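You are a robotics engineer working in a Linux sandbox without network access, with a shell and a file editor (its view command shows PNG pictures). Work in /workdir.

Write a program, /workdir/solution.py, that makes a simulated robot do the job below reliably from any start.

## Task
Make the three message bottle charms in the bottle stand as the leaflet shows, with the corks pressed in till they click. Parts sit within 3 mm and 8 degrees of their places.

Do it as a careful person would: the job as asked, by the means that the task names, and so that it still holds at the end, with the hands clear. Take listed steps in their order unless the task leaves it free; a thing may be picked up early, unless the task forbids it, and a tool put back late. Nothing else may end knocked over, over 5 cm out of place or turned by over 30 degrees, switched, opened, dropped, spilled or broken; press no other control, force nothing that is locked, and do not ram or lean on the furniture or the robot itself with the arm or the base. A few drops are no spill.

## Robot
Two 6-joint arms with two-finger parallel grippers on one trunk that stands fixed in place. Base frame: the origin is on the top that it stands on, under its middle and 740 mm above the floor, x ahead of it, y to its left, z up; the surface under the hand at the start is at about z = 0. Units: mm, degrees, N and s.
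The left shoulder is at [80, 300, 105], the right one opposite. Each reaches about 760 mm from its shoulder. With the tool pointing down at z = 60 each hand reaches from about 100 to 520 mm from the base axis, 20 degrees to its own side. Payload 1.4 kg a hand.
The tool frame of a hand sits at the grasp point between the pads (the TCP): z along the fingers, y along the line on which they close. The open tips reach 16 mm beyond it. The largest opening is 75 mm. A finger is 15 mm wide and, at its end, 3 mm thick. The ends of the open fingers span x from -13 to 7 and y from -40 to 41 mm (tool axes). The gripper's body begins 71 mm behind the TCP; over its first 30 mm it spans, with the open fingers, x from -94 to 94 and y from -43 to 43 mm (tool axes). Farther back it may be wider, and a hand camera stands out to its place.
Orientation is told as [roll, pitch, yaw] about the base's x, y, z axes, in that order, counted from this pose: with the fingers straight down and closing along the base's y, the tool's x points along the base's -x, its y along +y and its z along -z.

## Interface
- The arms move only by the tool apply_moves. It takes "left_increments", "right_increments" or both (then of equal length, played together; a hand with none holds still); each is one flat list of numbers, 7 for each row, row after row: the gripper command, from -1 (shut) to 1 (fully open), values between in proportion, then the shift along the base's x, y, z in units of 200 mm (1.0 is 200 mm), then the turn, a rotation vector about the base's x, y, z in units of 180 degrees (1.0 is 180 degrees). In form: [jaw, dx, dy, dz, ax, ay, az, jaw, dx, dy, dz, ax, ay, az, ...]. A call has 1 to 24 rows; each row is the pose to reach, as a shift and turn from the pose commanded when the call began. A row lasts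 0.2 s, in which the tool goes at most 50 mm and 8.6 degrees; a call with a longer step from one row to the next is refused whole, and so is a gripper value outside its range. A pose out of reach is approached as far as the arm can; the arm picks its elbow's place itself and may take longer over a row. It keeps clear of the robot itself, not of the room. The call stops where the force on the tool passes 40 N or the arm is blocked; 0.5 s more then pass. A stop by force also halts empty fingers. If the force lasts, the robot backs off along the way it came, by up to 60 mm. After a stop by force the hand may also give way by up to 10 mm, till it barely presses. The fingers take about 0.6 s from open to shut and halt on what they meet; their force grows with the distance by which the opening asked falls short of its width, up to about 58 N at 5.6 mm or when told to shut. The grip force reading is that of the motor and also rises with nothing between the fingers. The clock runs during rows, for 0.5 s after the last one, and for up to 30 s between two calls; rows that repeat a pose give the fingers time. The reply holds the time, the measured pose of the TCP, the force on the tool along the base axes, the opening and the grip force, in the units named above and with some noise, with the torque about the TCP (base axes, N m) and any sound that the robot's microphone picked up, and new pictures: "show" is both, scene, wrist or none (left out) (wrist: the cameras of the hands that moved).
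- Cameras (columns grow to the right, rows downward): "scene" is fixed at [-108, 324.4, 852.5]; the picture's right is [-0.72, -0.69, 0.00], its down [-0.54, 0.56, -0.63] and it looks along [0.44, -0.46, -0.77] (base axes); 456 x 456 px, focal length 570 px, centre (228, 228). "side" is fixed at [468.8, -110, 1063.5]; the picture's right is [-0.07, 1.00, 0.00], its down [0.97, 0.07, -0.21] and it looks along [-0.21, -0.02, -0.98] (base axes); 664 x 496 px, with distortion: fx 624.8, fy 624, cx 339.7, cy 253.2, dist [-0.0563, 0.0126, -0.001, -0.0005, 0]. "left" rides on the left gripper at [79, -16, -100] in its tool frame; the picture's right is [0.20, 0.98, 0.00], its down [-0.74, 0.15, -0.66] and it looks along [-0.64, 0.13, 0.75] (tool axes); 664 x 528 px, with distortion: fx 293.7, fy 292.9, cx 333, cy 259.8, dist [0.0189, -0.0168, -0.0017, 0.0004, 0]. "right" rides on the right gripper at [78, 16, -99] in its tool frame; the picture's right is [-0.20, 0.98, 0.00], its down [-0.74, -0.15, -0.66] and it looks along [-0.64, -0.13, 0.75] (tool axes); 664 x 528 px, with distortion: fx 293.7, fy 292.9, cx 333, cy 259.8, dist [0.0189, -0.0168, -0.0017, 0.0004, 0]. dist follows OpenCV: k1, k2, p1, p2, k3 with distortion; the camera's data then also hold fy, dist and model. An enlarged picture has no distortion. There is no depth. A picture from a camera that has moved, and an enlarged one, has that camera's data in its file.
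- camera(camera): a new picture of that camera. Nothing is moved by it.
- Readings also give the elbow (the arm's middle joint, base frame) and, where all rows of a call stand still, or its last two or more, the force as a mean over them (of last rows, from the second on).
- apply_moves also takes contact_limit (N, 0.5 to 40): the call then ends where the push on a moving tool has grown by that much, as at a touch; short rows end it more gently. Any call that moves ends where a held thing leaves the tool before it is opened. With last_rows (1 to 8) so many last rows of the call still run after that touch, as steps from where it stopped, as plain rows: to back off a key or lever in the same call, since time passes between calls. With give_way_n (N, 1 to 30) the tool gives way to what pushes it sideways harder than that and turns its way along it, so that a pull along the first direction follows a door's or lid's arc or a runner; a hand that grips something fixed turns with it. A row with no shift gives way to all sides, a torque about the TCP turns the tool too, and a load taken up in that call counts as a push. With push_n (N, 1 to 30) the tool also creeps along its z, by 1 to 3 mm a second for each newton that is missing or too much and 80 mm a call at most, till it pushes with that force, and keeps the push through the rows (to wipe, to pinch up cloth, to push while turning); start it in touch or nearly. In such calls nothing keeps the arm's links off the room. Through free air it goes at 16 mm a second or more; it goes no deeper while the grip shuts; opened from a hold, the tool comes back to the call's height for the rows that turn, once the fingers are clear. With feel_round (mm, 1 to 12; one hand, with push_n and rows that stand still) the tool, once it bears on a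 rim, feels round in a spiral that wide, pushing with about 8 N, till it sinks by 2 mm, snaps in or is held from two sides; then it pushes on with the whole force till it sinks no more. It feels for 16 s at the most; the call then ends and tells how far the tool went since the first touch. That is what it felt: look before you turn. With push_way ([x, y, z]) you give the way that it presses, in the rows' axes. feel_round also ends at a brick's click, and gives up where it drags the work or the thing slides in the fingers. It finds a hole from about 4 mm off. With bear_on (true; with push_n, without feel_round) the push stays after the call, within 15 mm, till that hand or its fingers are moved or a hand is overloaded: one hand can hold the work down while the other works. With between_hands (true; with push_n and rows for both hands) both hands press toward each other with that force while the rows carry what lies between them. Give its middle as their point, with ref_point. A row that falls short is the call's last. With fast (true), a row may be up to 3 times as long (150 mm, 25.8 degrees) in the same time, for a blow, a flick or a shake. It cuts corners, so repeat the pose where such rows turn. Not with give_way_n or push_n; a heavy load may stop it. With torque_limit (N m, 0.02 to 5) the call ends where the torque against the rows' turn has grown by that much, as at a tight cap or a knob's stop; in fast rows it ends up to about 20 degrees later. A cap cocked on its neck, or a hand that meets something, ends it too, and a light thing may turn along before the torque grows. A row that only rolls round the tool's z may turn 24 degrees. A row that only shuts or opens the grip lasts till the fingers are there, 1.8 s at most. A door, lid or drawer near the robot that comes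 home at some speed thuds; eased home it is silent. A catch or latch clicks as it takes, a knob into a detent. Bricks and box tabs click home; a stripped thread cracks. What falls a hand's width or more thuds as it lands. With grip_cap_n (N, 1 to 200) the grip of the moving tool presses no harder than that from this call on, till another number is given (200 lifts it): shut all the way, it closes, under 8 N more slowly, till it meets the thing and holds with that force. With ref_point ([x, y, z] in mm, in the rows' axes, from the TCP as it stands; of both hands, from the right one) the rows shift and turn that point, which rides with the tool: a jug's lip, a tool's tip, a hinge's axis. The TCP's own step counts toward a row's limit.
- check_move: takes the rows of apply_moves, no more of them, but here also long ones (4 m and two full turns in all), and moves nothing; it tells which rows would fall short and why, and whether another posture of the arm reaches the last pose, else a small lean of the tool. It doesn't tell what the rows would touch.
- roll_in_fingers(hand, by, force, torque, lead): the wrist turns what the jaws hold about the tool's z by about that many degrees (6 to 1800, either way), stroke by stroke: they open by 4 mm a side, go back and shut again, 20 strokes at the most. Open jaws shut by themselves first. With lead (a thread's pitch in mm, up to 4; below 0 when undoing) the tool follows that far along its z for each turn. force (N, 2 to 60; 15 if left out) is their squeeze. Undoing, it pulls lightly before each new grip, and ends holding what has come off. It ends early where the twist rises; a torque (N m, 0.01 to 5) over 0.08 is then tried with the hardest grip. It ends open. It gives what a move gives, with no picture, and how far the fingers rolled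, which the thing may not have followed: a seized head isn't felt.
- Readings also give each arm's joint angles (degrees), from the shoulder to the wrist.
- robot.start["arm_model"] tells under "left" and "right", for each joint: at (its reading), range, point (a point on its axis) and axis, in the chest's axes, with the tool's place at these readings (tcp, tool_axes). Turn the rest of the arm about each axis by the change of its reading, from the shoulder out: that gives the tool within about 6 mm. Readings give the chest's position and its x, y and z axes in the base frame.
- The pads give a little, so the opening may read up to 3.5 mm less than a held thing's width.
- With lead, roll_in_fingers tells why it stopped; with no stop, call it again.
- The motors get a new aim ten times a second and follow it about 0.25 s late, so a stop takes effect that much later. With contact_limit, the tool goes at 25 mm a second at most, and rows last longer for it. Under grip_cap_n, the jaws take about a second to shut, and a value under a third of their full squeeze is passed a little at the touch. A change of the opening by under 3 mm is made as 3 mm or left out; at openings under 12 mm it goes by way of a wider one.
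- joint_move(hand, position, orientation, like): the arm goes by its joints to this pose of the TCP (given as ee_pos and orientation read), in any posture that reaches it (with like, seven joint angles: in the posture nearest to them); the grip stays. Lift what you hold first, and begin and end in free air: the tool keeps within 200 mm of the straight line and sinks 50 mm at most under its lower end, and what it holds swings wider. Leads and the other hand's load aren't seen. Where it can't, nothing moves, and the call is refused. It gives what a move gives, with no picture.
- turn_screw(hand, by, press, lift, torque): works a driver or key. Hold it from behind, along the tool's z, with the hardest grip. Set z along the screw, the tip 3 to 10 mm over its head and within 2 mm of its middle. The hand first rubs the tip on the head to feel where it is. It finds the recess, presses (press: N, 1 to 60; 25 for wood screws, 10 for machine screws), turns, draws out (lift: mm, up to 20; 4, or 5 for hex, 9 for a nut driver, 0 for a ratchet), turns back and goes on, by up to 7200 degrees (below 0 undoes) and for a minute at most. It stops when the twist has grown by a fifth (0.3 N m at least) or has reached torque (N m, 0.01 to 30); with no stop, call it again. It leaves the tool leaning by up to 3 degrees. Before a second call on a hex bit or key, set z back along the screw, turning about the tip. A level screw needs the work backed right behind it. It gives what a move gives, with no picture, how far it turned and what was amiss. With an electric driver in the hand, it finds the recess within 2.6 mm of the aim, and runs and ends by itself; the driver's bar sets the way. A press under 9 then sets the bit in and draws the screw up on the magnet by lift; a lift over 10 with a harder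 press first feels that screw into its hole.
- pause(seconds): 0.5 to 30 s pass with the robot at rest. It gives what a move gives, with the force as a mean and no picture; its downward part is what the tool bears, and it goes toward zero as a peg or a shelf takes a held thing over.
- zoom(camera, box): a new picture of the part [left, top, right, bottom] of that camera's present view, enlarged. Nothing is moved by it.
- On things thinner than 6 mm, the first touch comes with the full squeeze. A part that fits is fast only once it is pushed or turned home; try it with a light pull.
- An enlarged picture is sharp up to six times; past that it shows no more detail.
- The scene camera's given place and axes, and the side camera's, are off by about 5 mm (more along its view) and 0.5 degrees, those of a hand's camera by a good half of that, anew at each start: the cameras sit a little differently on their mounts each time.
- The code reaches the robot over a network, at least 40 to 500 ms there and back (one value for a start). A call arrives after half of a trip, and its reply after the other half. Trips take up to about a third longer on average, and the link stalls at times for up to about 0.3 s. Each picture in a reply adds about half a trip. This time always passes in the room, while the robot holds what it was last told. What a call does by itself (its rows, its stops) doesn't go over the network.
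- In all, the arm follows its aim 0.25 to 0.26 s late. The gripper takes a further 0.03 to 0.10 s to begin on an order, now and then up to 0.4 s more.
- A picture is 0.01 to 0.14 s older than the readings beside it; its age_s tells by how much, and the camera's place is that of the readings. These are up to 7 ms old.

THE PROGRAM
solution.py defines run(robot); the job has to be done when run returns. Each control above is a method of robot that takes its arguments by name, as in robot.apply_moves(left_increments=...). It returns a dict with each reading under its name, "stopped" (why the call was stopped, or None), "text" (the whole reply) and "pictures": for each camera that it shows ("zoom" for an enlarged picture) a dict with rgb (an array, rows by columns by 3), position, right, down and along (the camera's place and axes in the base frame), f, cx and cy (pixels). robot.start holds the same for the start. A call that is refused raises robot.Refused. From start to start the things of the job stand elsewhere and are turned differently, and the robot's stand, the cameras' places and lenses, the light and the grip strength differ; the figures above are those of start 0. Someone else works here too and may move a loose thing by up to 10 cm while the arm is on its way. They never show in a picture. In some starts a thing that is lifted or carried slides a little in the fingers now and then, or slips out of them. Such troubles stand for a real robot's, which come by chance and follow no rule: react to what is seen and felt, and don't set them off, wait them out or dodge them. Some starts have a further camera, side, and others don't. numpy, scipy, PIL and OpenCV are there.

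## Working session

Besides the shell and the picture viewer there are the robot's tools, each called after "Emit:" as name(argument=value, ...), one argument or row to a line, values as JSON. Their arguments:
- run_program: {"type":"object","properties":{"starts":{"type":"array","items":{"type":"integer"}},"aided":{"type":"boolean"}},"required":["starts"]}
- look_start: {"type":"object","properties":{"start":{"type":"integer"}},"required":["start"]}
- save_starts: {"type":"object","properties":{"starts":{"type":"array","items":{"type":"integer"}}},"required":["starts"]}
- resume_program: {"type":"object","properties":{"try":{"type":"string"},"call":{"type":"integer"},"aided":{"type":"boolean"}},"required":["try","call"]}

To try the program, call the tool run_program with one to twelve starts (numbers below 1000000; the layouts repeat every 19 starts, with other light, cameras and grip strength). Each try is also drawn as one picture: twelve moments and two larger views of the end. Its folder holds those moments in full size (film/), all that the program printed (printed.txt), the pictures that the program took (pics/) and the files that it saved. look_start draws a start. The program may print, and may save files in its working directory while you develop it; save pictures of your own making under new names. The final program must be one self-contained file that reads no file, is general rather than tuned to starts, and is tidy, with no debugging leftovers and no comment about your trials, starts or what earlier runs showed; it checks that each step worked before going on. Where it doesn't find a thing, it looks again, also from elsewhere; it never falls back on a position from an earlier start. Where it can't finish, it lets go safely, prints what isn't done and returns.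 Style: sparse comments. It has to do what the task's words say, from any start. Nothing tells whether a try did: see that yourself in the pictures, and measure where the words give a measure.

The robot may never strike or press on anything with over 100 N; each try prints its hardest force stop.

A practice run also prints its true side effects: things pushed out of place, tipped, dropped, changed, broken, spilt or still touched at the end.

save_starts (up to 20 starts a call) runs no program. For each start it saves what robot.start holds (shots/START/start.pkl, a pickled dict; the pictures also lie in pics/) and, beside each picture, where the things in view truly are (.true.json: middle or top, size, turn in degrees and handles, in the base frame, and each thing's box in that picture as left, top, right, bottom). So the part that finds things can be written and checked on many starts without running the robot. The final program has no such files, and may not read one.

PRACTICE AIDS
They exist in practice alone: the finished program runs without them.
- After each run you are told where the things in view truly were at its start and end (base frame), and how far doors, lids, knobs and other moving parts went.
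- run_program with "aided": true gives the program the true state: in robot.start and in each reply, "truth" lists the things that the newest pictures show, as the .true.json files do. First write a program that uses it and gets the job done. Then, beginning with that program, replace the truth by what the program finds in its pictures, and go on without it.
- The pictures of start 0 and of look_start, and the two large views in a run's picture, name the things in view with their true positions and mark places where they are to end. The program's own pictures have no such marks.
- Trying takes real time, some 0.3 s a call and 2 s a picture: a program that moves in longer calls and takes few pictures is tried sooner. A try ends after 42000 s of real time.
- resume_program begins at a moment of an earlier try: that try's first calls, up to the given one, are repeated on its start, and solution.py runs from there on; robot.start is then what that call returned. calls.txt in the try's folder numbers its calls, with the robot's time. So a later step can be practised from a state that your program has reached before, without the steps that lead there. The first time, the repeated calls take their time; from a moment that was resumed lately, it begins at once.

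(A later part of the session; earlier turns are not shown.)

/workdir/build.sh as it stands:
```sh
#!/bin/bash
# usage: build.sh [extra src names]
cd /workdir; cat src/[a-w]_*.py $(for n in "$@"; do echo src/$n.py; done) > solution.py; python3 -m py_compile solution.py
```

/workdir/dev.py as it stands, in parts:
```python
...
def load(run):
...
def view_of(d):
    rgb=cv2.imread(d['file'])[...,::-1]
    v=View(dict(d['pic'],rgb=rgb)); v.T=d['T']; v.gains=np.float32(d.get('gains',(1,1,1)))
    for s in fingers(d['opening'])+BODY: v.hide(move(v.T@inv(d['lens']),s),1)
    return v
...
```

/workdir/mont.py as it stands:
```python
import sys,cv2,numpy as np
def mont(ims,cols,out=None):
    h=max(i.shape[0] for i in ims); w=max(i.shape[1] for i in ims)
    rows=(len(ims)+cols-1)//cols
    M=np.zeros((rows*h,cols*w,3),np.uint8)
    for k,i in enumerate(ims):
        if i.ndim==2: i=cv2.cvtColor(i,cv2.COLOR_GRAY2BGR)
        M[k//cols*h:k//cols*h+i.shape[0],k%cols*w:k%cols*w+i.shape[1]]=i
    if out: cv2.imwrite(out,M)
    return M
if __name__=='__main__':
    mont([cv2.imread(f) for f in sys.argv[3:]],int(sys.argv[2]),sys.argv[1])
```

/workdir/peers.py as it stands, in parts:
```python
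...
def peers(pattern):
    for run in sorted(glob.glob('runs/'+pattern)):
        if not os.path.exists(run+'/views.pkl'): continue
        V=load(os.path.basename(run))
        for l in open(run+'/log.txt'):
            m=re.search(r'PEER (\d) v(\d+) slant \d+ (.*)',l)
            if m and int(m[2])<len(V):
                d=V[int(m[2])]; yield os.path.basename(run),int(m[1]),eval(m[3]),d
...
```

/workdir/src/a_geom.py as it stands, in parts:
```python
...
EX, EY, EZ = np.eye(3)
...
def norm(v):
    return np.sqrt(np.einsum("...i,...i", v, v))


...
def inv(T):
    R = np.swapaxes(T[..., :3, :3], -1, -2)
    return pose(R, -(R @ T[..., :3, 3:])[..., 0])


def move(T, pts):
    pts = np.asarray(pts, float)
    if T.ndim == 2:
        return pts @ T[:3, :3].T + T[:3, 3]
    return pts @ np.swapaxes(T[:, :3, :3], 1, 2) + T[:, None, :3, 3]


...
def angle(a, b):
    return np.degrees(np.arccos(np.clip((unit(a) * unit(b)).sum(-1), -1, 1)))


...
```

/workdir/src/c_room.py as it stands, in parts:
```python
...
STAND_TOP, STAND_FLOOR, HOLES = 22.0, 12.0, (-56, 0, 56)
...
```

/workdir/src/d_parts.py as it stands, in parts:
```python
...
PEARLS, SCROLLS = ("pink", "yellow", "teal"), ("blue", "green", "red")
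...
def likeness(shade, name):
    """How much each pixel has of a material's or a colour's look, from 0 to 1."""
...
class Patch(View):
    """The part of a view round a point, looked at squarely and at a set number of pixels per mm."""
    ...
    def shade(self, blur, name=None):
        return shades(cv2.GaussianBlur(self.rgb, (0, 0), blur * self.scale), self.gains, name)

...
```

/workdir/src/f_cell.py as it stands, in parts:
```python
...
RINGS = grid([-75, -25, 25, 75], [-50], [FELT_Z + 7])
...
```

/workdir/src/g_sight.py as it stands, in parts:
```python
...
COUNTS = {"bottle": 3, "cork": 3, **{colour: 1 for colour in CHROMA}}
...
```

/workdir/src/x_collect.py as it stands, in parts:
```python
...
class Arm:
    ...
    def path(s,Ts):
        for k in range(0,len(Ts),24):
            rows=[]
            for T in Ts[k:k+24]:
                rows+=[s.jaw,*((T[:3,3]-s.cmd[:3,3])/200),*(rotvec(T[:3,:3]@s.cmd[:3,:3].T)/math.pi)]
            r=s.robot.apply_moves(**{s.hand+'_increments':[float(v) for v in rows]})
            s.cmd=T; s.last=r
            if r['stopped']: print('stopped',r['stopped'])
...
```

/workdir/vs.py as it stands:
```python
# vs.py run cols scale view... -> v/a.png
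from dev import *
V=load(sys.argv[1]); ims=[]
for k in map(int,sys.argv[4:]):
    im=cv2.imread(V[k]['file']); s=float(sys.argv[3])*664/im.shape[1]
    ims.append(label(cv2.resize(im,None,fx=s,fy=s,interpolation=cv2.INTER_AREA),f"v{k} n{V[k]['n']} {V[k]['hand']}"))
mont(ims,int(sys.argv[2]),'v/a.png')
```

```bash
cd /workdir && ./build.sh && cat lg.sh; ./lg.sh 066_start703 215 420 "  line|look v" 190 | head -150
```

```text
#!/bin/bash
# lg.sh run from to [grep -v pattern]: log lines between two call numbers
awk -v a=$2 -v b=$3 '{n=substr($1,2)+0; if (n>=a && n<=b) print}' /workdir/runs/$1/log.txt | grep -v -E "${4:-zzzz}" | sed -E 's/ [0-9]+s\]/]/; s/\[ +/[/g; s/ +/ /g; s/\. / /g; s/\.\]/]/g' | cut -c1-${5:-170}
[215] jaw 29.0 {} 29.0 0.0
[219] PEER 1 v89 slant 0 ['bottle']
[219] seen f49 yellow pearl [318 -199.4 76.4] [-0.01 0.01 1 ] q0.94 c0.98 m0.191 k0.0 err [0.1 -0.3 -0.6] tilt 1/30
[219] TROUBLE install pearl 1 the yellow pearl has caught on the bottle's rim
[219] BEGIN install pearl 2 clock 381.7
[222] seen f50 teal pearl [381.4 -443.9 15.1] [0.01 -0.03 1 ] q0.91 c0.98 m0.026 k0.0 err [-0.6 -0.9 0.1] tilt 2/27
[222] seated [381.3 -444 14.9] err [-0.6 -1 -0.1] tilt 0/27
[222] PLAN teal pearl [381 -444 15] [0 -0 1] right home cost 23 at [-3 0 13] lean 10 open 27.0 fab 638 1s
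[223] jaw 27.0 {} 25.9 0.2
[226] follow f51 teal pearl [381.7 -443.2 14.9] [0 -0 1] err [-0.4 -0.3 -0.1] tilt 0/27
[226] seated [381.7 -443.2 14.9] err [-0.4 -0.3 -0.1] tilt 0/27
[231] jaw 0 {'grip_cap_n': 14} 12.0 23.1
[235] gauge f52 teal pearl [310.9 -250.8 117.5] [0 -0.01 1 ] q0.68 at [-2.5 -0.4 12.2] ax [-0 0 -1] err [-0.2 0.1 0.5] tilt 0/18
[235] follow f53 bottle [310.2 -251.9 41.3] [0.01 -0 1 ] err [0.2 -0 0.3] tilt 0/0
[235] seated [310.5 -252 41 ] err [0.4 -0 0 ] tilt 0/0
[239] gauge f54 teal pearl [310.7 -251.8 89.7] [-0 -0 1] q0.59 at [-2.6 -0.5 12.1] ax [-0 0 -1] err [-0.3 0.2 0.7] tilt 0/18
[239] follow f55 bottle [310.2 -252.1 41.2] [0.01 0 1 ] err [0.2 -0.1 0.2] tilt 1/0
[239] seated [310.5 -252.1 41 ] err [0.5 -0.1 0 ] tilt 0/0
[244] jaw 29.0 {} 29.0 0.0
[248] PEER 2 v99 slant 0 ['bottle']
[248] seated [310.5 -252.1 18.7] err [0.5 -0.1 -3.3] tilt 0/38
[248] BEGIN install pearl 1 clock 424.5
[251] seen f56 yellow pearl [318.1 -199 77.5] [-0.01 0.01 1 ] q0.94 c0.98 m0.190 k0.0 err [0.1 -0 0.5] tilt 1/30
[251] seated [318.1 -199 77.5] err [0.1 -0 0.5] tilt 0/30
[251] PLAN yellow pearl [318 -199 77] [-0 0 1] right home cost 7 at [0 0 8] lean 10 open 27.0 fab 422 0s
[252] jaw 27.0 {} 25.9 0.0
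[255] follow f57 yellow pearl [318 -198.9 77.1] [0 -0 1] err [-0.1 -0 0.1] tilt 0/30
[255] seated [318 -198.9 77.1] err [-0.1 -0 0.1] tilt 0/30
[260] jaw 0 {'grip_cap_n': 14} 16.3 15.7
[260] TROUBLE install pearl 1 the fingers missed the yellow pearl
[261] jaw 25.3 {} 25.4 0.1
[262] BEGIN install pearl 1 clock 447.1
[265] NOT f58 yellow pearl [310.1 -200 77.2] [0.03 -0.02 1 ] q0.16 c0.00 m0.009 k0.0 err [1 -3.2 55.2] tilt 2/158
[268] NOT f59 yellow pearl [309.7 -199.9 74.9] [-0.01 -0.04 1 ] q0.16 c0.00 m0.021 k0.0 err [0.7 -3 52.9] tilt 3/158
[271] seen f60 yellow pearl [301.6 -484.9 13 ] [-0.01 0.03 1 ] q0.84 c0.69 m0.179 k0.0 err [-7.5 -288.1 -9 ] tilt 2/158
[271] seated [300.7 -483.5 14.9] err [-8.4 -286.7 -7.1] tilt 0/158
[274] seen f61 yellow pearl [302.8 -486.5 11.3] [0.02 0.02 1 ] q0.73 c0.58 m0.106 k-0.5 err [-6.2 -289.7 -10.7] tilt 1/158
[274] seated [301.1 -487.4 14.8] err [-8 -290.5 -7.2] tilt 0/158
[274] PLAN yellow pearl [301 -487 15] [0 0 1] right home cost 14 at [0 0 12] lean -0 open 27.0 fab 689 2s
[275] jaw 27.0 {} 25.4 0.1
[278] follow f62 yellow pearl [301.2 -486.2 14.5] [-0 0 1] err [-7.9 -289.4 -7.5] tilt 0/158
[278] seated [301 -486.1 14.9] err [-8 -289.3 -7.1] tilt 0/158
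[283] jaw 0 {'grip_cap_n': 14} 13.2 16.5
[284] command off [-2.6 1.7 7.9]
[285] STOP stopped in row 5 (right hand): the held thing left the tool; the commanded pose is now the measured one
[285] TEXT stopped in row 5 (right hand): the held thing left the tool; the commanded pose is now the measured one
[285] TROUBLE install pearl 1 the right arm was stopped: stopped in row 5 (right hand): the held thing left the tool; the commanded pose is now the measured one
[286] jaw 9.0 {} 10.1 0.0
[286] BEGIN install pearl 1 clock 480.0
[289] seen f63 red scroll [389.1 -482 19 ] [0.81 -0.14 0.58] q0.88 c1.00 m0.029 k0.0 err [1.7 -1.1 -2 ] tilt 55/56
[289] seated [387 -481 21.7] err [-0.5 -0.1 0.7] tilt 54/56
[290] seen f64 blue scroll [386.5 -398.7 14.7] [-1 0.05 0.02] q0.87 c1.00 m0.018 k0.0 err [-0.9 -0.8 0.7] tilt 89/90
[290] seated [386.7 -398.7 14.5] err [-0.6 -0.9 0.5] tilt 90/90
[291] seen f65 purple scroll [411.9 -457.1 29.4] [-0.01 0 1 ] q0.68 c0.99 m0.027 k0.0 err [-5.6 0.7 6.4] tilt 1/0
[291] seated [408.6 -456 33 ] err [-8.9 1.8 10 ] tilt 0/0
[292] NOT f66 yellow pearl [306.6 -443.3 13.8] [-0.03 0.02 1 ] q0.67 c0.64 m0.088 k-1.0 err [-2.6 -246.4 -8.2] tilt 2/158
[295] seen f67 green scroll [510.4 -389.9 7.5] [-0.93 -0.09 0.35] q0.80 c1.00 m0.065 k0.0 err [2.9 -1.3 -3.5] tilt 70/110
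[295] seated [507.4 -389.1 10.6] err [-0.2 -0.5 -0.4] tilt 70/110
[300] seen f68 yellow pearl [320.1 -345.2 13.7] [0.01 -0.01 1 ] q0.78 c0.59 m0.106 k-0.3 err [10.9 -148.3 -8.3] tilt 1/158
[300] seated [319.6 -345.6 14.9] err [10.3 -148.7 -7.1] tilt 0/158
[303] NOT f69 blue scroll [362 -462.6 21.7] [0.85 -0.52 0.05] q0.06 c0.00 m0.003 k0.0 err [-25.5 -64.8 7.7] tilt 87/90
[306] NOT f70 blue scroll [358.4 -469.4 19.8] [-0.47 0.88 -0.01] q0.04 c0.00 m0.003 k0.0 err [-29.1 -71.6 5.8] tilt 90/90
[309] NOT f71 green scroll [478.7 -412.1 17.7] [0.03 -0.01 1 ] q0.12 c0.00 m0.004 k0.0 err [-28.8 -23.6 6.7] tilt 2/110
[312] NOT f72 green scroll [476.1 -416.9 22.1] [-0.12 -0.99 -0.04] q0.10 c0.00 m0.003 k0.0 err [-31.4 -28.3 11.1] tilt 92/110
[315] NOT f73 red scroll [371.9 -514.1 28.5] [0.02 -0 1 ] q0.13 c0.00 m0.005 k0.0 err [-15.7 -33.4 7.5] tilt 1/56
[318] NOT f74 red scroll [370.3 -510.4 28.9] [0.35 0.93 0.03] q0.14 c0.01 m0.011 k0.0 err [-17.3 -29.6 7.9] tilt 88/56
[321] NOT f75 purple scroll [407 -475.9 35.2] [0.5 0.87 -0.03] q0.27 c0.44 m0.042 k0.0 err [-10.5 -18.2 12.2] tilt 92/0
[324] NOT f76 purple scroll [403.3 -475.3 34.5] [0.81 0.59 -0.05] q0.28 c0.59 m0.051 k0.0 err [-14.2 -17.6 11.5] tilt 93/0
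[327] seen f77 yellow pearl [321.4 -344.3 11.7] [-0.03 0.02 1 ] q0.74 c0.56 m0.127 k0.0 err [12.1 -147.5 -10.3] tilt 2/158
[327] seated [320.5 -342.8 14.8] err [11.2 -146 -7.2] tilt 0/158
[327] PLAN yellow pearl [320 -343 15] [-0 -0 1] right home cost 13 at [-0 0 12] lean 0 open 27.0 fab 544 1s
[328] jaw 27.0 {} 26.9 0.0
[331] follow f78 yellow pearl [320.3 -343.4 14.8] [-0 0 1] err [11.1 -146.5 -7.2] tilt 0/158
[331] seated [320.3 -343.3 14.9] err [11 -146.5 -7.1] tilt 0/158
[336] jaw 0 {'grip_cap_n': 14} 12.5 11.4
[337] command off [-2.5 0.4 7 ]
[338] STOP stopped in row 7 (right hand): the held thing left the tool; the commanded pose is now the measured one
[338] TEXT stopped in row 7 (right hand): the held thing left the tool; the commanded pose is now the measured one
[338] TROUBLE install pearl 1 the right arm was stopped: stopped in row 7 (right hand): the held thing left the tool; the commanded pose is now the measured one
[339] TEXT heard: thud, thud
[339] jaw 9.0 {} 10.1 0.0
[339] BEGIN install pearl 1 clock 559.4
[342] NOT f79 purple scroll [428.7 -417.1 33.3] [-0.68 0.28 0.68] q0.66 c0.00 m0.000 k0.0 err [22.6 10.8 -19.7] tilt 47/33
[343] seen f80 yellow pearl [299.9 -431.6 14.3] [-0.02 0.02 1 ] q0.73 c0.82 m0.193 k0.0 err [-9.9 -214.9 -7.7] tilt 2/158
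[343] seated [299.5 -431.1 14.9] err [-10.3 -214.5 -7.1] tilt 0/158
[346] NOT f81 yellow pearl [294.9 -424.4 24.5] [-0.01 -0.02 1 ] q0.85 c0.53 m0.115 k-1.0 err [-14.9 -207.8 2.5] tilt 1/158
[349] NOT f82 yellow pearl [294.9 -424.7 24.6] [0.01 0.01 1 ] q0.63 c0.63 m0.134 k-1.0 err [-14.9 -208 2.6] tilt 1/158
[352] NOT f83 yellow pearl [294.1 -424.5 24.6] [-0.03 -0 1 ] q0.88 c0.51 m0.057 k-0.8 err [-15.7 -207.8 2.6] tilt 1/158
[355] NOT f84 yellow pearl [385.8 -236.9 4.8] [-0.01 -0 1 ] q0.35 c0.54 m0.109 k-0.8 err [76 -20.2 -17.2] tilt 1/158
[356] NOT f85 yellow pearl [299.9 -425.2 15.1] [0.02 0.01 1 ] q0.76 c0.65 m0.086 k-0.8 err [-9.9 -208.5 -6.9] tilt 1/158
[359] NOT f86 yellow pearl [371.5 -217.5 3.9] [0.01 -0 1 ] q0.33 c0.51 m0.109 k-1.0 err [61.7 -0.8 -18.1] tilt 0/158
[360] NOT f87 yellow pearl [343.7 -295 4.1] [0 0 1] q0.21 c0.40 m0.134 k-1.0 err [33.9 -78.4 -17.9] tilt 0/158
[363] seen f88 blue scroll [300.3 -835.5 5.3] [-1 0.01 -0 ] q0.79 c0.99 m0.020 k0.0 err [6.4 17 -0.7] tilt 90/90
[363] seated [299.8 -834.6 6 ] err [6 17.9 -0 ] tilt 90/90
[364] seen f89 purple scroll [428.7 -401.1 36.6] [-0.3 -0.49 0.82] q0.57 c0.98 m0.027 k0.0 err [22.5 26.8 -16.4] tilt 35/33
[364] seated [432.4 -399.9 33.5] err [26.3 28 -19.5] tilt 35/33
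[365] NOT f90 yellow pearl [387.9 -214.9 4.7] [0.01 -0 1 ] q0.39 c0.60 m0.121 k-1.0 err [78.1 1.7 -17.3] tilt 0/158
[366] NOT f91 yellow pearl [380.7 -222.7 12.6] [0.01 -0.01 1 ] q0.38 c0.62 m0.126 k-1.0 err [70.9 -6.1 -9.4] tilt 1/158
[367] NOT f92 yellow pearl [358.3 -295.4 4.2] [-0 0 1] q0.28 c0.51 m0.113 k-1.0 err [48.5 -78.7 -17.8] tilt 0/158
[370] seen f93 purple scroll [414.1 -407.4 43.6] [-0.27 -0.48 0.83] q0.71 c1.00 m0.021 k0.0 err [8 20.5 -9.4] tilt 33/33
[370] seated [414.1 -407.4 43.6] err [8 20.5 -9.4] tilt 33/33
[371] NOT f94 yellow pearl [342.3 -251 3.6] [-0 -0 1] q0.35 c0.29 m0.098 k0.0 err [32.5 -34.3 -18.4] tilt 0/158
[374] seen f95 green scroll [503.9 -404.8 16.7] [-0.54 -0.23 0.81] q0.72 c1.00 m0.071 k0.0 err [-0.3 22.3 10.7] tilt 36/90
[374] seated [505 -404.1 15.4] err [0.8 23 9.4] tilt 36/90
[377] NOT f96 cork [693.8 -7.2 14.1] [0.81 0.59 0.02] q0.61 c0.95 m0.012 k-0.0 err [306.9 46.4 -3.9] tilt 89/90
[378] NOT f97 yellow pearl [306.3 -273.8 29.7] [0 -0 1] q0.52 c0.45 m0.068 k-0.5 err [-3.5 -57.2 7.7] tilt 0/158
[386] NOT f98 cork [375.8 301.6 14 ] [-0.36 -0.93 -0.03] q0.06 c0.20 m0.056 k-1.6 err [-32.4 158.3 -4 ] tilt 92/90
[387] NOT f99 cork [422.8 223.5 12.5] [-0.64 0.77 0.03] q0.07 c0.39 m0.020 k-0.9 err [14.7 80.1 -5.5] tilt 88/90
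[392] NOT f100 cork [293.4 -120.9 13.5] [0.01 1 -0.02] q0.23 c0.54 m0.016 k-1.0 err [-22.9 -56.6 -4.5] tilt 91/90
[402] NOT f101 yellow pearl [297.6 -427.4 15.4] [-0.02 0.02 1 ] q0.66 c0.80 m0.171 k-1.0 err [-12 -211.1 -6.6] tilt 2/158
[403] NOT f102 yellow pearl [362.8 -272.9 4.9] [0.01 -0.01 1 ] q0.40 c0.37 m0.092 k0.0 err [53.2 -56.7 -17.1] tilt 1/158
[404] NOT f103 yellow pearl [333.5 -332.8 17.2] [-0 -0.02 1 ] q0.63 c0.43 m0.111 k0.0 err [23.9 -116.6 -4.8] tilt 1/158
[411] NOT f104 yellow pearl [289 -415.7 13.6] [0.02 -0.01 1 ] q0.82 c0.60 m0.147 k-1.0 err [-20.6 -199.4 -8.4] tilt 1/158
[414] seen f105 yellow pearl [283.2 -393.5 15.3] [0.03 -0 1 ] q0.59 c0.96 m0.196 k-0.2 err [-26.3 -177.2 -6.7] tilt 2/158
[414] seated [283 -393.7 14.9] err [-26.6 -177.4 -7.1] tilt 0/158
[415] seen f106 yellow pearl [279.4 -349.3 15.4] [0.02 -0 1 ] q0.69 c0.89 m0.111 k0.0 err [-30.2 -133 -6.6] tilt 1/158
[415] seated [279 -349.6 14.9] err [-30.6 -133.2 -7.1] tilt 0/158
[418] NOT f107 yellow pearl [281.5 -395.4 12.5] [0 -0.01 1 ] q0.01 c0.00 m0.002 k0.0 err [-28 -179.1 -9.5] tilt 1/158
```

View /workdir/runs/066_start703/film.png

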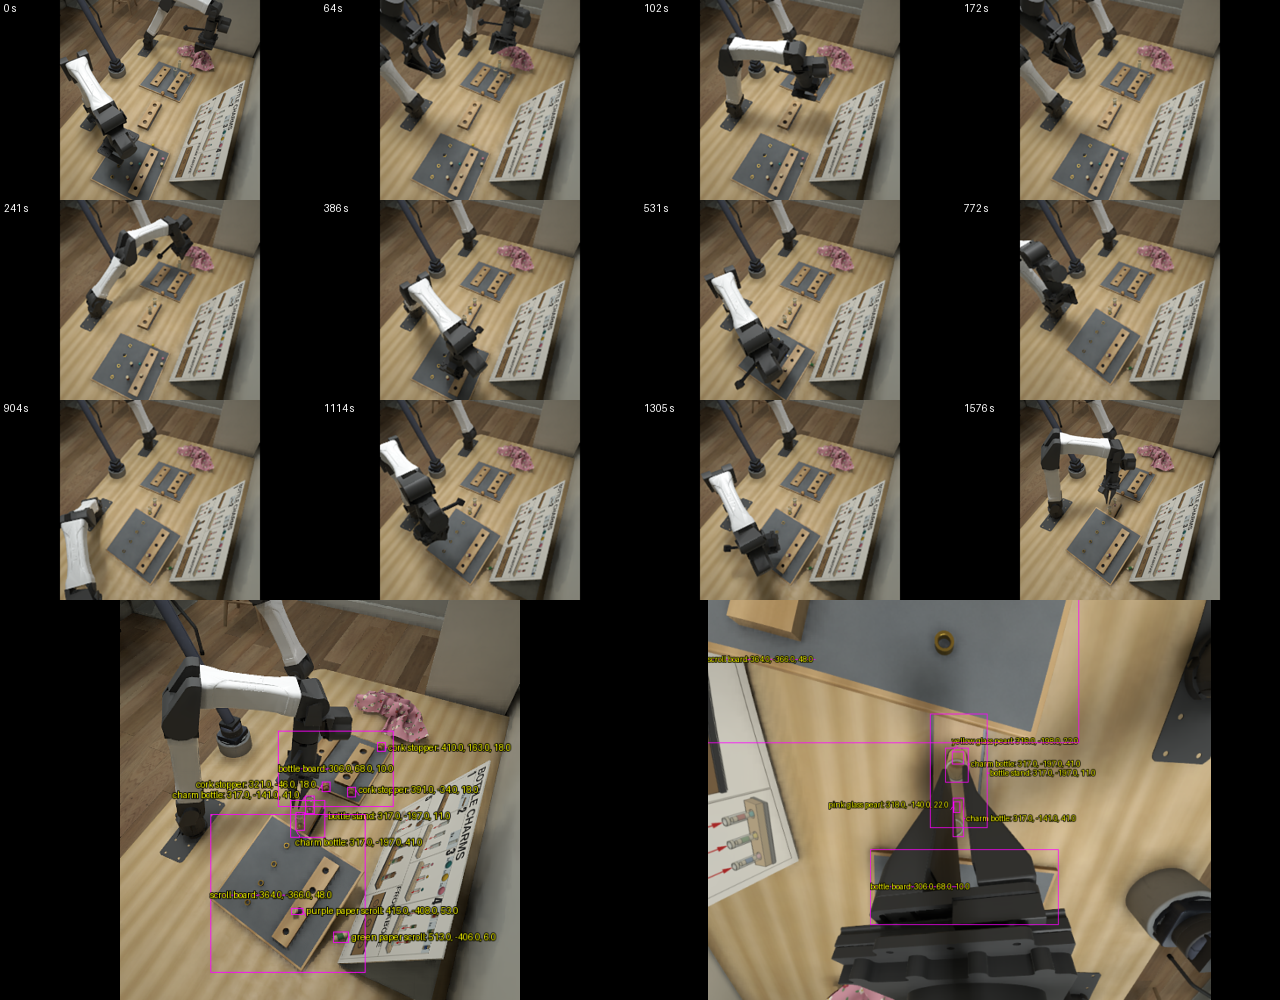

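```bash
cd /workdir && ./lg.sh 066_start715 230 372 "  line|look v|seated|BEGIN" 150 | grep -v -E "teal|follow" | head -48; echo; grep -n -A12 "RIM green" runs/066_start701/log.txt | cut -c1-120 | tail -3;  grep -E "PEER|RIM" runs/066_start701/log.txt | cut -c1-100 | tr '\n' ';'; python3 - <<'F'
import glob,json,collections
z=collections.Counter()
for s in range(19):
    fs=glob.glob(f'shots/{s}/pics/*.true.json') or glob.glob(f'shots/{s}/*.true.json')
    seen={}
    for f in fs:
        d=json.load(open(f)); ts=d['things'] if isinstance(d,dict) else d
        for t in ts:
            if 'pearl' in t['name']: seen[t['name']]=t['centre'][2]
    for k,v in seen.items(): z[k,v]+=1
print(sorted(z.items()))
F
```

```text
[231] jaw 29.0 {} 28.7 0.0
[235] PEER 1 v89 slant 0 ['bottle']
[235] NOT f50 yellow pearl [311.5 -198.3 77.9] [-0 -0 1] q0.17 c0.00 m0.025 k0.0 err [6.3 41.8 48.9] tilt 0/73
[235] TROUBLE install pearl 1 the yellow pearl is not in the stand
[239] NOT f52 yellow pearl [291.8 -520.8 13.1] [-0.02 -0 1 ] q0.75 c0.83 m0.183 k-0.8 err [-13.3 -280.6 -15.9] tilt 1/73
[240] seen f53 yellow pearl [292.5 -471.4 12.9] [0.04 0 1 ] q0.78 c0.75 m0.178 k-0.3 err [-12.6 -231.3 -16.1] tilt 2/73
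[241] jaw 27.0 {} 28.7 0.1
[250] jaw 0 {'grip_cap_n': 14} 11.6 21.1
[263] jaw 29.0 {} 28.7 0.1
[267] PEER 2 v101 slant 0 ['bottle']
[270] seen f59 yellow pearl [290.2 -471.5 11.6] [0.07 0.03 1 ] q0.68 c0.58 m0.102 k-0.3 err [-14.8 -231.3 -17.4] tilt 5/73
[270] PLAN yellow pearl [291 -470 15] [0 0 1] right home cost 13 at [0 -0 12] lean -0 open 27.0 fab 695 1s
[271] jaw 27.0 {} 28.7 0.0
[279] jaw 0 {'grip_cap_n': 14} 13.2 15.2
[280] command off [1.8 -1.5 8.2]
[281] STOP stopped in row 3 (right hand): the held thing left the tool; the commanded pose is now the measured one
[281] TEXT stopped in row 3 (right hand): the held thing left the tool; the commanded pose is now the measured one
[281] TROUBLE install pearl 1 the right arm was stopped: stopped in row 3 (right hand): the held thing left the tool; the commanded pose is now the me
[282] jaw 9.0 {} 9.9 0.0
[285] seen f61 green scroll [345.5 -351.7 14.8] [-1 0.07 0.01] q0.88 c1.00 m0.017 k0.0 err [-0.8 1.5 0.8] tilt 90/90
[286] seen f62 red scroll [441.2 -480.9 13.7] [-0.99 0.13 0.01] q0.86 c1.00 m0.052 k0.0 err [0.8 0.9 -0.3] tilt 90/90
[287] seen f63 blue scroll [337.8 -388.8 17.6] [1 -0.08 -0.02] q0.87 c1.00 m0.018 k0.0 err [-1.2 2.2 3.6] tilt 91/90
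[288] NOT f64 yellow pearl [282.1 -469 14.6] [0.02 -0.02 1 ] q0.74 c0.70 m0.089 k-1.0 err [-22.9 -229.2 -14.4] tilt 2/73
[291] NOT f65 yellow pearl [280 -519.1 15 ] [0.01 -0.01 1 ] q0.75 c0.69 m0.089 k-1.0 err [-24.7 -279.1 -14 ] tilt 1/73
[296] NOT f66 yellow pearl [280.2 -519.4 13.9] [0.01 -0.01 1 ] q0.78 c0.75 m0.107 k-1.0 err [-24.5 -279.3 -15.1] tilt 1/73
[297] NOT f67 yellow pearl [281.6 -469.4 15.4] [0.01 0.01 1 ] q0.73 c0.67 m0.084 k-1.0 err [-23 -229.2 -13.6] tilt 1/73
[306] seen f68 yellow pearl [304.4 -239.8 29 ] [0.02 0.01 1 ] q0.94 c0.99 m0.098 k0.0 err [-0.2 0.4 0 ] tilt 1/73
[309] NOT f69 blue scroll [317.3 -387.3 23.3] [-0.85 0.52 -0.06] q0.10 c0.00 m0.003 k0.0 err [-20.8 4.3 9.3] tilt 93/90
[312] NOT f70 blue scroll [323.5 -393.3 19.4] [0.11 -0.63 0.76] q0.39 c0.00 m0.000 k0.0 err [-14.6 -1.7 5.4] tilt 40/90
[315] NOT f71 blue scroll [324.2 -389.9 21.7] [0.25 -0 0.97] q0.41 c0.00 m0.000 k0.0 err [-14 1.7 7.7] tilt 15/90
[318] NOT f72 green scroll [327.6 -349.9 17.5] [-0.15 -0.13 0.98] q0.16 c0.00 m0.024 k0.0 err [-17.9 3.7 3.5] tilt 12/90
[321] NOT f73 green scroll [333.6 -348 20.9] [1 -0.02 0.04] q0.32 c0.38 m0.054 k0.0 err [-11.9 5.6 6.9] tilt 88/90
[324] NOT f74 red scroll [415 -467.1 37.1] [-0.98 0.14 0.13] q0.22 c0.01 m0.017 k0.0 err [-24.3 15.3 23.1] tilt 82/90
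[327] NOT f75 red scroll [404.7 -471.4 28.3] [0.1 0.63 0.77] q0.42 c0.00 m0.000 k0.0 err [-34.6 11 14.3] tilt 40/90
[330] NOT f76 red scroll [408.4 -473.3 35.5] [0.03 -0.01 1 ] q0.15 c0.01 m0.037 k0.0 err [-30.8 9.2 21.5] tilt 2/90
[333] seen f77 yellow pearl [304.4 -239.6 29.3] [0.02 0.02 1 ] q0.94 c0.98 m0.159 k0.0 err [-0.1 0.6 0.3] tilt 2/73
[333] PLAN yellow pearl [305 -240 29] [0 0 1] right home cost 23 at [-0 0 13.5] lean 0 open 27.0 fab 457 0s
[334] jaw 27.0 {} 27.1 0.1
[342] jaw 0 {'grip_cap_n': 14} 18.8 15.9
[342] TROUBLE install pearl 1 the fingers missed the yellow pearl
[343] jaw 27.8 {} 28.1 0.0
[347] seen f79 yellow pearl [304.5 -239.8 29.2] [-0.01 0.02 1 ] q0.94 c0.98 m0.158 k0.0 err [0 0.4 0.2] tilt 1/73
[347] PLAN yellow pearl [305 -240 29] [-0 -0 1] right home cost 42 at [3 -0 13] lean 20 open 27.0 fab 445 1s
[348] jaw 27.0 {} 28.1 0.1
[356] jaw 0 {'grip_cap_n': 14} 15.2 12.7
[356] TROUBLE install pearl 1 the fingers missed the yellow pearl
[357] jaw 24.2 {} 24.4 0.1
[361] seen f80 yellow pearl [304.4 -240 29.2] [-0.02 0.01 1 ] q0.94 c0.99 m0.131 k0.0 err [0 0.3 0.2] tilt 1/73

330-[319 438s]    seated [ 314.2 -198.5   41.1] err [ 0.7 -0.2  0.1] tilt 0/0
331-[320 439s]   line right left [-0.66  0.2   0.  ] 0.39 F [ 0.7  0.8 -0.3] w 11.3
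332-[321 439s]   line right left [-0.1  -0.01  0.64] 0.29 F [ 0.9 -0.1  0.3] w 11.3
[91 184s] PEER 0 v43 slant 0 [];[120 225s] PEER 1 v53 slant 1 [];[173 296s] PEER 2 v69 slant 0 [];[202 324s] PEER 0 v79 slant 0 ['bottle'];[234 356s] PEER 1 v89 slant 0 ['bottle'];[248 369s] RIM teal pearl 2 [0.54 9.23 0.  ];[266 383s] PEER 2 v99 slant 1 ['bottle'];[298 416s] PEER 0 v109 slant 0 ['bottle', 'pearl'];[312 429s] RIM green scroll 1 [ 6.16 -5.86  0.  ];[328 445s] PEER 1 v119 slant 16 ['bottle', 'pearl'];[357 474s] PEER 2 v129 slant 0 ['bottle', 'pearl'];[437 578s] PEER 0 v153 slant 0 ['bottle', 'pearl', 'scroll'];[579 779s] PEER 2 v196 slant 0 ['bottle', 'pearl', 'scroll'];[721 987s] PEER 1 v250 slant 0 ['bottle', 'pearl', 'scroll'];[724 989s] PEER 0 v252 slant 1 ['bottle', 'cork', 'pearl', 'scroll'];[727 992s] PEER 1 v254 slant 0 ['bottle', 'cork', 'pearl', 'scroll'];[730 994s] PEER 2 v256 slant 0 ['bottle', 'cork', 'pearl', 'scroll'];[(('black glass pearl', 18.0), 14), (('pink glass pearl', 7.0), 5), (('pink glass pearl', 15.0), 14), (('teal glass pearl', 7.0), 1), (('teal glass pearl', 15.0), 17), (('yellow glass pearl', 7.0), 3), (('yellow glass pearl', 15.0), 15)]
```

```bash
cd /workdir && cat > t83.py <<'F'
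from dev import *
import re
rows=[]
for r in sorted(glob.glob('runs/*/fits.pkl')):
    run=r.split('/')[1]
    if run<'027' or run=='066_start703': continue
    try: V=pickle.load(open(f'runs/{run}/views.pkl','rb')); F=pickle.load(open(r,'rb'))
    except Exception: continue
    for i,f in enumerate(F):
        if f['colour']=='yellow' and f['tag'] in('seen','NOT') and f['view']<len(V) and 'scroll board' in V[f['view']]['places']:
            d=V[f['view']]; own=move(inv(d['places']['scroll board']),f['T'][:3,3]); e=own-RINGS; k=norm(e[:,:2]).argmin()
            q,c,m,kk=map(float,re.findall(r'[qcmk](-?[\d.]+)',f['text']))
            rows.append((norm(e[k,:2]),own[2],q,c,kk,f['tag']=='seen',angle(d['T'][:3,3]-f['T'][:3,3],EZ),run,i,e[k]))
print(len(rows))
near=[r for r in rows if r[0]<9]; far=[r for r in rows if r[0]>=9 and r[5]]
print('near',len(near),'accepted',sum(r[5] for r in near))
for r in near:
    if r[5]: print(np.array(r[:7],float),r[7:])
print('near dist pct',np.percentile([r[0] for r in near],[0,50,90,100]))
A=np.array([r[:5] for r in far]); print('far',len(A)); print(np.percentile(A,[0,1,5,25,50,100],axis=0))
for r in far:
    if r[3]<0.8: print(np.array(r[:7],float),r[7:9])
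F
python3 t83.py; python3 vs.py 066_start701 3 0.6 117 119 118
```

```text
223
near 33 accepted 20
[ 5.   15.86  0.77  0.75 -0.4   1.   45.24] ('027_start64', 78, array([-0.04,  5.  ,  0.41]))
[ 0.23 11.2   0.79  0.71 -0.5   1.   39.11] ('027_start64', 85, array([-0.22,  0.07, -4.25]))
[ 1.4  12.78  0.83  0.69  0.    1.   38.4 ] ('029_start82', 48, array([-1.22, -0.69, -2.67]))
[ 0.25 11.33  0.68  0.62 -0.5   1.   29.51] ('029_start82', 53, array([ 0.1 ,  0.23, -4.12]))
[ 4.64 14.36  0.6   0.78  0.    1.   57.92] ('030_start89', 54, array([-4.45, -1.33, -1.09]))
[ 0.3  11.74  0.78  0.57 -0.1   1.   30.32] ('030_start89', 55, array([-0.22,  0.2 , -3.71]))
[ 4.85 15.67  0.78  0.74 -0.3   1.   44.96] ('038_start121', 69, array([0.05, 4.85, 0.22]))
[ 0.16 11.42  0.67  0.6  -0.4   1.   29.72] ('038_start121', 75, array([ 0.15, -0.05, -4.03]))
[ 0.12 11.09  0.83  0.76  0.    1.   43.68] ('038_start150', 50, array([ 0.04, -0.12, -4.36]))
[ 0.09 11.56  0.68  0.61 -0.5   1.   29.95] ('038_start150', 55, array([ 0.02,  0.09, -3.89]))
[ 5.18 14.91  0.62  0.8   0.    1.   57.53] ('066_start702', 89, array([-4.89,  1.7 , -0.54]))
[ 0.22 11.73  0.77  0.59 -0.1   1.   30.04] ('066_start702', 97, array([ 0.16, -0.15, -3.72]))
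[ 4.42 13.89  0.7   0.8   0.    1.   54.12] ('066_start702', 160, array([-4.13,  1.58, -1.56]))
[ 0.12 11.11  0.8   0.58  0.    1.   30.56] ('066_start702', 164, array([ 0.09, -0.07, -4.34]))
[ 7.34 15.98  0.6   0.8   0.    1.   56.29] ('066_start704', 86, array([-7.27,  1.05,  0.53]))
[ 0.41 11.89  0.79  0.57  0.    1.   30.32] ('066_start704', 91, array([-0.33, -0.24, -3.56]))
[ 3.52 13.83  0.7   0.8   0.    1.   54.17] ('066_start704', 120, array([-3.28,  1.25, -1.62]))
[ 0.8  11.23  0.78  0.61 -0.2   1.   30.58] ('066_start704', 123, array([ 0.55, -0.59, -4.22]))
[ 2.15 12.91  0.78  0.75 -0.3   1.   43.8 ] ('066_start715', 53, array([-0.17,  2.14, -2.54]))
[ 0.08 11.58  0.68  0.58 -0.3   1.   30.09] ('066_start715', 59, array([-0.07,  0.05, -3.87]))
near dist pct [0.08 2.1  4.97 7.34]
far 187
[[ 48.05   5.83   0.83   0.93  -0.3 ]
 [ 48.56   5.9    0.9    0.94  -0.3 ]
 [ 49.59   6.13   0.92   0.96  -0.2 ]
 [ 71.59  14.26   0.94   0.98   0.  ]
 [ 96.67  14.67   0.94   0.98   0.  ]
 [197.74  29.47   0.94   1.     0.  ]]
```

View /workdir/v/a.png

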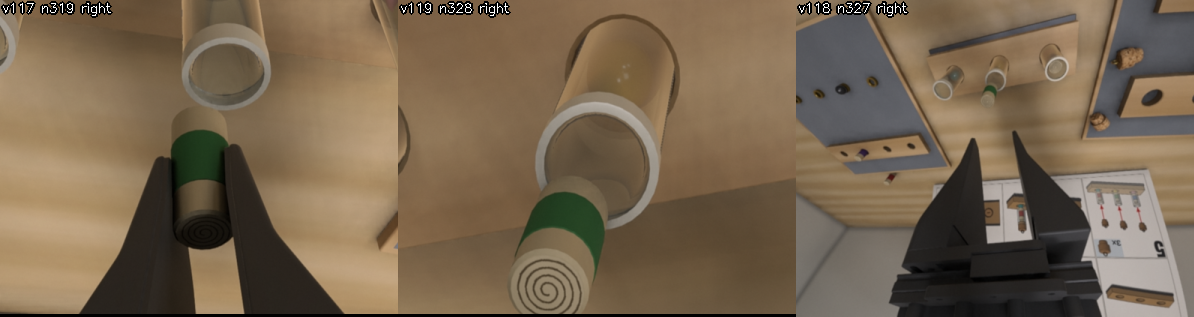

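```bash
cd /workdir && cat > t84.py <<'F'
# parts that were known at the first snapshot of each dev run, against the true start layout
from dev import *
import collections
def truth(layout):
    out={}
    for s in (layout,layout+19,layout+38):
        for f in glob.glob(f'shots/{s}/pics/*.true.json'):
            d=json.load(open(f)); 
            for t in (d['things'] if isinstance(d,dict) else d): out[t['name'],tuple(np.round(np.array(t['centre'][:2])/15))]=t
        if out: break
    return list(out.values())
n=0
for r in sorted(glob.glob('runs/*/fits.pkl')):
    run=r.split('/')[1]
    if run<'038' : continue
    snaps=sorted(glob.glob(f'runs/{run}/s[0-9]*.pkl'),key=lambda f:int(os.path.basename(f)[1:-4]))
    if not snaps: continue
    n+=1; odd=collections.Counter()
    for s in snaps:
        S=pickle.load(open(s,'rb')); c=collections.Counter(p['colour'] or p['kind'] for p in S['parts'])
        for k,v in c.items():
            if v>COUNTS[k]: odd[k,tuple(tuple(p['T'][:3,3].round().astype(int).tolist())+(round(p['score'],2),) for p in S['parts'] if (p['colour'] or p['kind'])==k and p['home'] is None and p['score']<0.82)]+=1
    if odd: print(run,[(k,v) for k,v in odd.most_common(3)])
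print(n)
F
python3 t84.py | sed 's/np.float64//g' | cut -c1-260
```

```text
038_start119 [(('bottle', ((332, -70, 48, (0.72)), (388, -2, 10, (0.65)))), 1)]
038_start121 [(('yellow', ((304, -475, 15, (0.67)),)), 7), (('bottle', ((395, 156, 49, (0.76)), (344, 166, 37, (0.79)))), 1), (('yellow', ((307, -477, 15, (0.78)),)), 1)]
038_start123 [(('bottle', ((314, -176, 29, (0.74)), (385, -162, 10, (0.46)), (372, -176, 29, (0.62)), (244, 89, 38, (0.79)))), 1), (('bottle', ((343, 121, 10, (0.44)),)), 1)]
038_start124 [(('bottle', ((452, -74, 10, (0.46)), (445, -85, 22, (0.71)), (462, -56, 10, (0.66)))), 1)]
038_start150 [(('yellow', ((304, -477, 15, (0.68)),)), 4), (('yellow', ((305, -477, 15, (0.68)),)), 4), (('yellow', ()), 1)]
055_start374 [(('cork', ((541, -102, 12, (0.62)),)), 1)]
056_start603 [(('cork', ((232, -224, 32, (0.55)),)), 1)]
056_start607 [(('bottle', ((326, -149, 10, (0.77)), (270, -84, 24, (0.52)), (375, 98, 10, (0.76)))), 1)]
056_start608 [(('cork', ((314, -46, 18, (0.78)), (595, -473, 11, (0.51)))), 1)]
056_start609 [(('teal', ()), 16), (('pink', ()), 3), (('yellow', ()), 1)]
057_start612 [(('cork', ((598, -454, 11, (0.62)),)), 1)]
057_start615 [(('cork', ()), 1)]
057_start618 [(('bottle', ((449, -74, 10, (0.43)), (315, 27, 38, (0.79)), (446, -84, 22, (0.73)), (464, -54, 10, (0.72)))), 1)]
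057_start622 [(('cork', ((231, -223, 32, (0.54)),)), 1)]
066_start702 [(('yellow', ((195, -577, 15, (0.77)),)), 3), (('yellow', ((196, -577, 15, (0.77)), (196, -527, 15, (0.8)))), 3), (('bottle', ((326, -147, 10, (0.76)), (271, -81, 23, (0.56)), (374, 100, 10, (0.75)))), 1)]
066_start703 [(('cork', ((314, -46, 19, (0.66)), (595, -473, 11, (0.48)))), 1), (('yellow', ((311, -361, 15, (0.68)), (288, -354, 15, (0.64)))), 1)]
066_start704 [(('yellow', ((297, -379, 15, (0.79)), (295, -530, 15, (0.78)))), 5), (('yellow', ((297, -379, 15, (0.79)),)), 2), (('yellow', ((297, -379, 15, (0.79)), (295, -529, 15, (0.78)))), 1)]
67
```

```bash
cd /workdir && grep -h PEER runs/0{38,41,55,56,57}*/log.txt | awk '{print $7}' | sort -n | uniq -c | tr '\n' ';'; cat peers.py; cat > t85.py <<'F'
from peers import *
out={}
for pat in ('038*','056*','057*','066*'):
    for run,slot,have,d in peers(pat):
        if have not in (['bottle'],['bottle','pearl']): continue
        v=view_of(d); mouth=move(d['places']['stand'],(HOLES[slot],0,70))
        p=Patch(v,mouth-EZ*27,3.2,8.0); m=np.median(np.abs(p.shade(.12)[...,0]-p.shade(.6)[...,0]))
        pe=max(likeness(p.shade(.3,c),c).mean() for c in PEARLS)
        out.setdefault(len(have),[]).append((m,pe,run,slot))
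for k,r in out.items():
    A=np.array([a[:2] for a in r]); print(k,len(r)); print(np.percentile(A,[0,2,5,10,50,90,98,100],axis=0).T.round(3).tolist())
for a in sorted(out[2])[:28]: print('%.3f %.2f'%a[:2],a[2:])
F
python3 t85.py
```

```text
    474 0;    108 1;     20 8;from dev import *
import re
def peers(pattern):
    for run in sorted(glob.glob('runs/'+pattern)):
        if not os.path.exists(run+'/views.pkl'): continue
        V=load(os.path.basename(run))
        for l in open(run+'/log.txt'):
            m=re.search(r'PEER (\d) v(\d+) slant \d+ (.*)',l)
            if m and int(m[2])<len(V):
                d=V[int(m[2])]; yield os.path.basename(run),int(m[1]),eval(m[3]),d
if __name__=='__main__':
    ims=[]
    for run,slot,have,d in peers(sys.argv[1]):
        if len(have)>2: continue
        v=view_of(d); mouth=move(d['places']['stand'],(HOLES[slot],0,70))
        p=Patch(v,mouth,14,5); im=bgr(p)[:140,:140].copy(); ims.append(label(im,'%s s%d n%d'%(run[9:],slot,len(have))))
    while len(ims)%9: ims.append(ims[0]*0)
    cv2.imwrite('v/a.png',np.vstack([np.hstack(ims[k:k+9]) for k in range(0,len(ims),9)]))
1 129
[[0.004, 0.006, 0.011, 0.012, 0.018, 0.063, 0.073, 0.078], [0.0, 0.0, 0.332, 0.907, 0.948, 0.991, 0.993, 0.994]]
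2 140
[[0.004, 0.008, 0.014, 0.02, 0.101, 0.113, 0.119, 0.12], [0.0, 0.0, 0.0, 0.0, 0.0, 0.0, 0.92, 0.993]]
0.004 0.00 ('066_start703', 2)
0.004 0.00 ('066_start703', 2)
0.004 0.00 ('066_start703', 2)
0.009 0.95 ('066_start702', 2)
0.011 0.99 ('066_start702', 0)
0.012 0.89 ('066_start704', 0)
0.013 0.00 ('066_start704', 1)
0.014 0.88 ('066_start700', 0)
0.014 0.87 ('066_start700', 0)
0.014 0.89 ('066_start700', 0)
0.015 0.89 ('066_start700', 0)
0.016 0.91 ('066_start700', 0)
0.016 0.85 ('066_start700', 0)
0.017 0.01 ('066_start702', 2)
0.020 0.26 ('066_start704', 0)
0.025 0.00 ('066_start704', 0)
0.026 0.00 ('066_start702', 2)
0.026 0.00 ('066_start704', 0)
0.030 0.95 ('066_start702', 1)
0.037 0.11 ('066_start702', 2)
0.038 0.00 ('066_start702', 2)
0.044 0.00 ('066_start704', 0)
0.064 0.00 ('066_start704', 0)
0.069 0.00 ('038_start203', 2)
0.073 0.00 ('066_start704', 2)
0.079 0.00 ('066_start701', 1)
0.083 0.00 ('057_start612', 2)
0.084 0.00 ('066_start702', 2)
```

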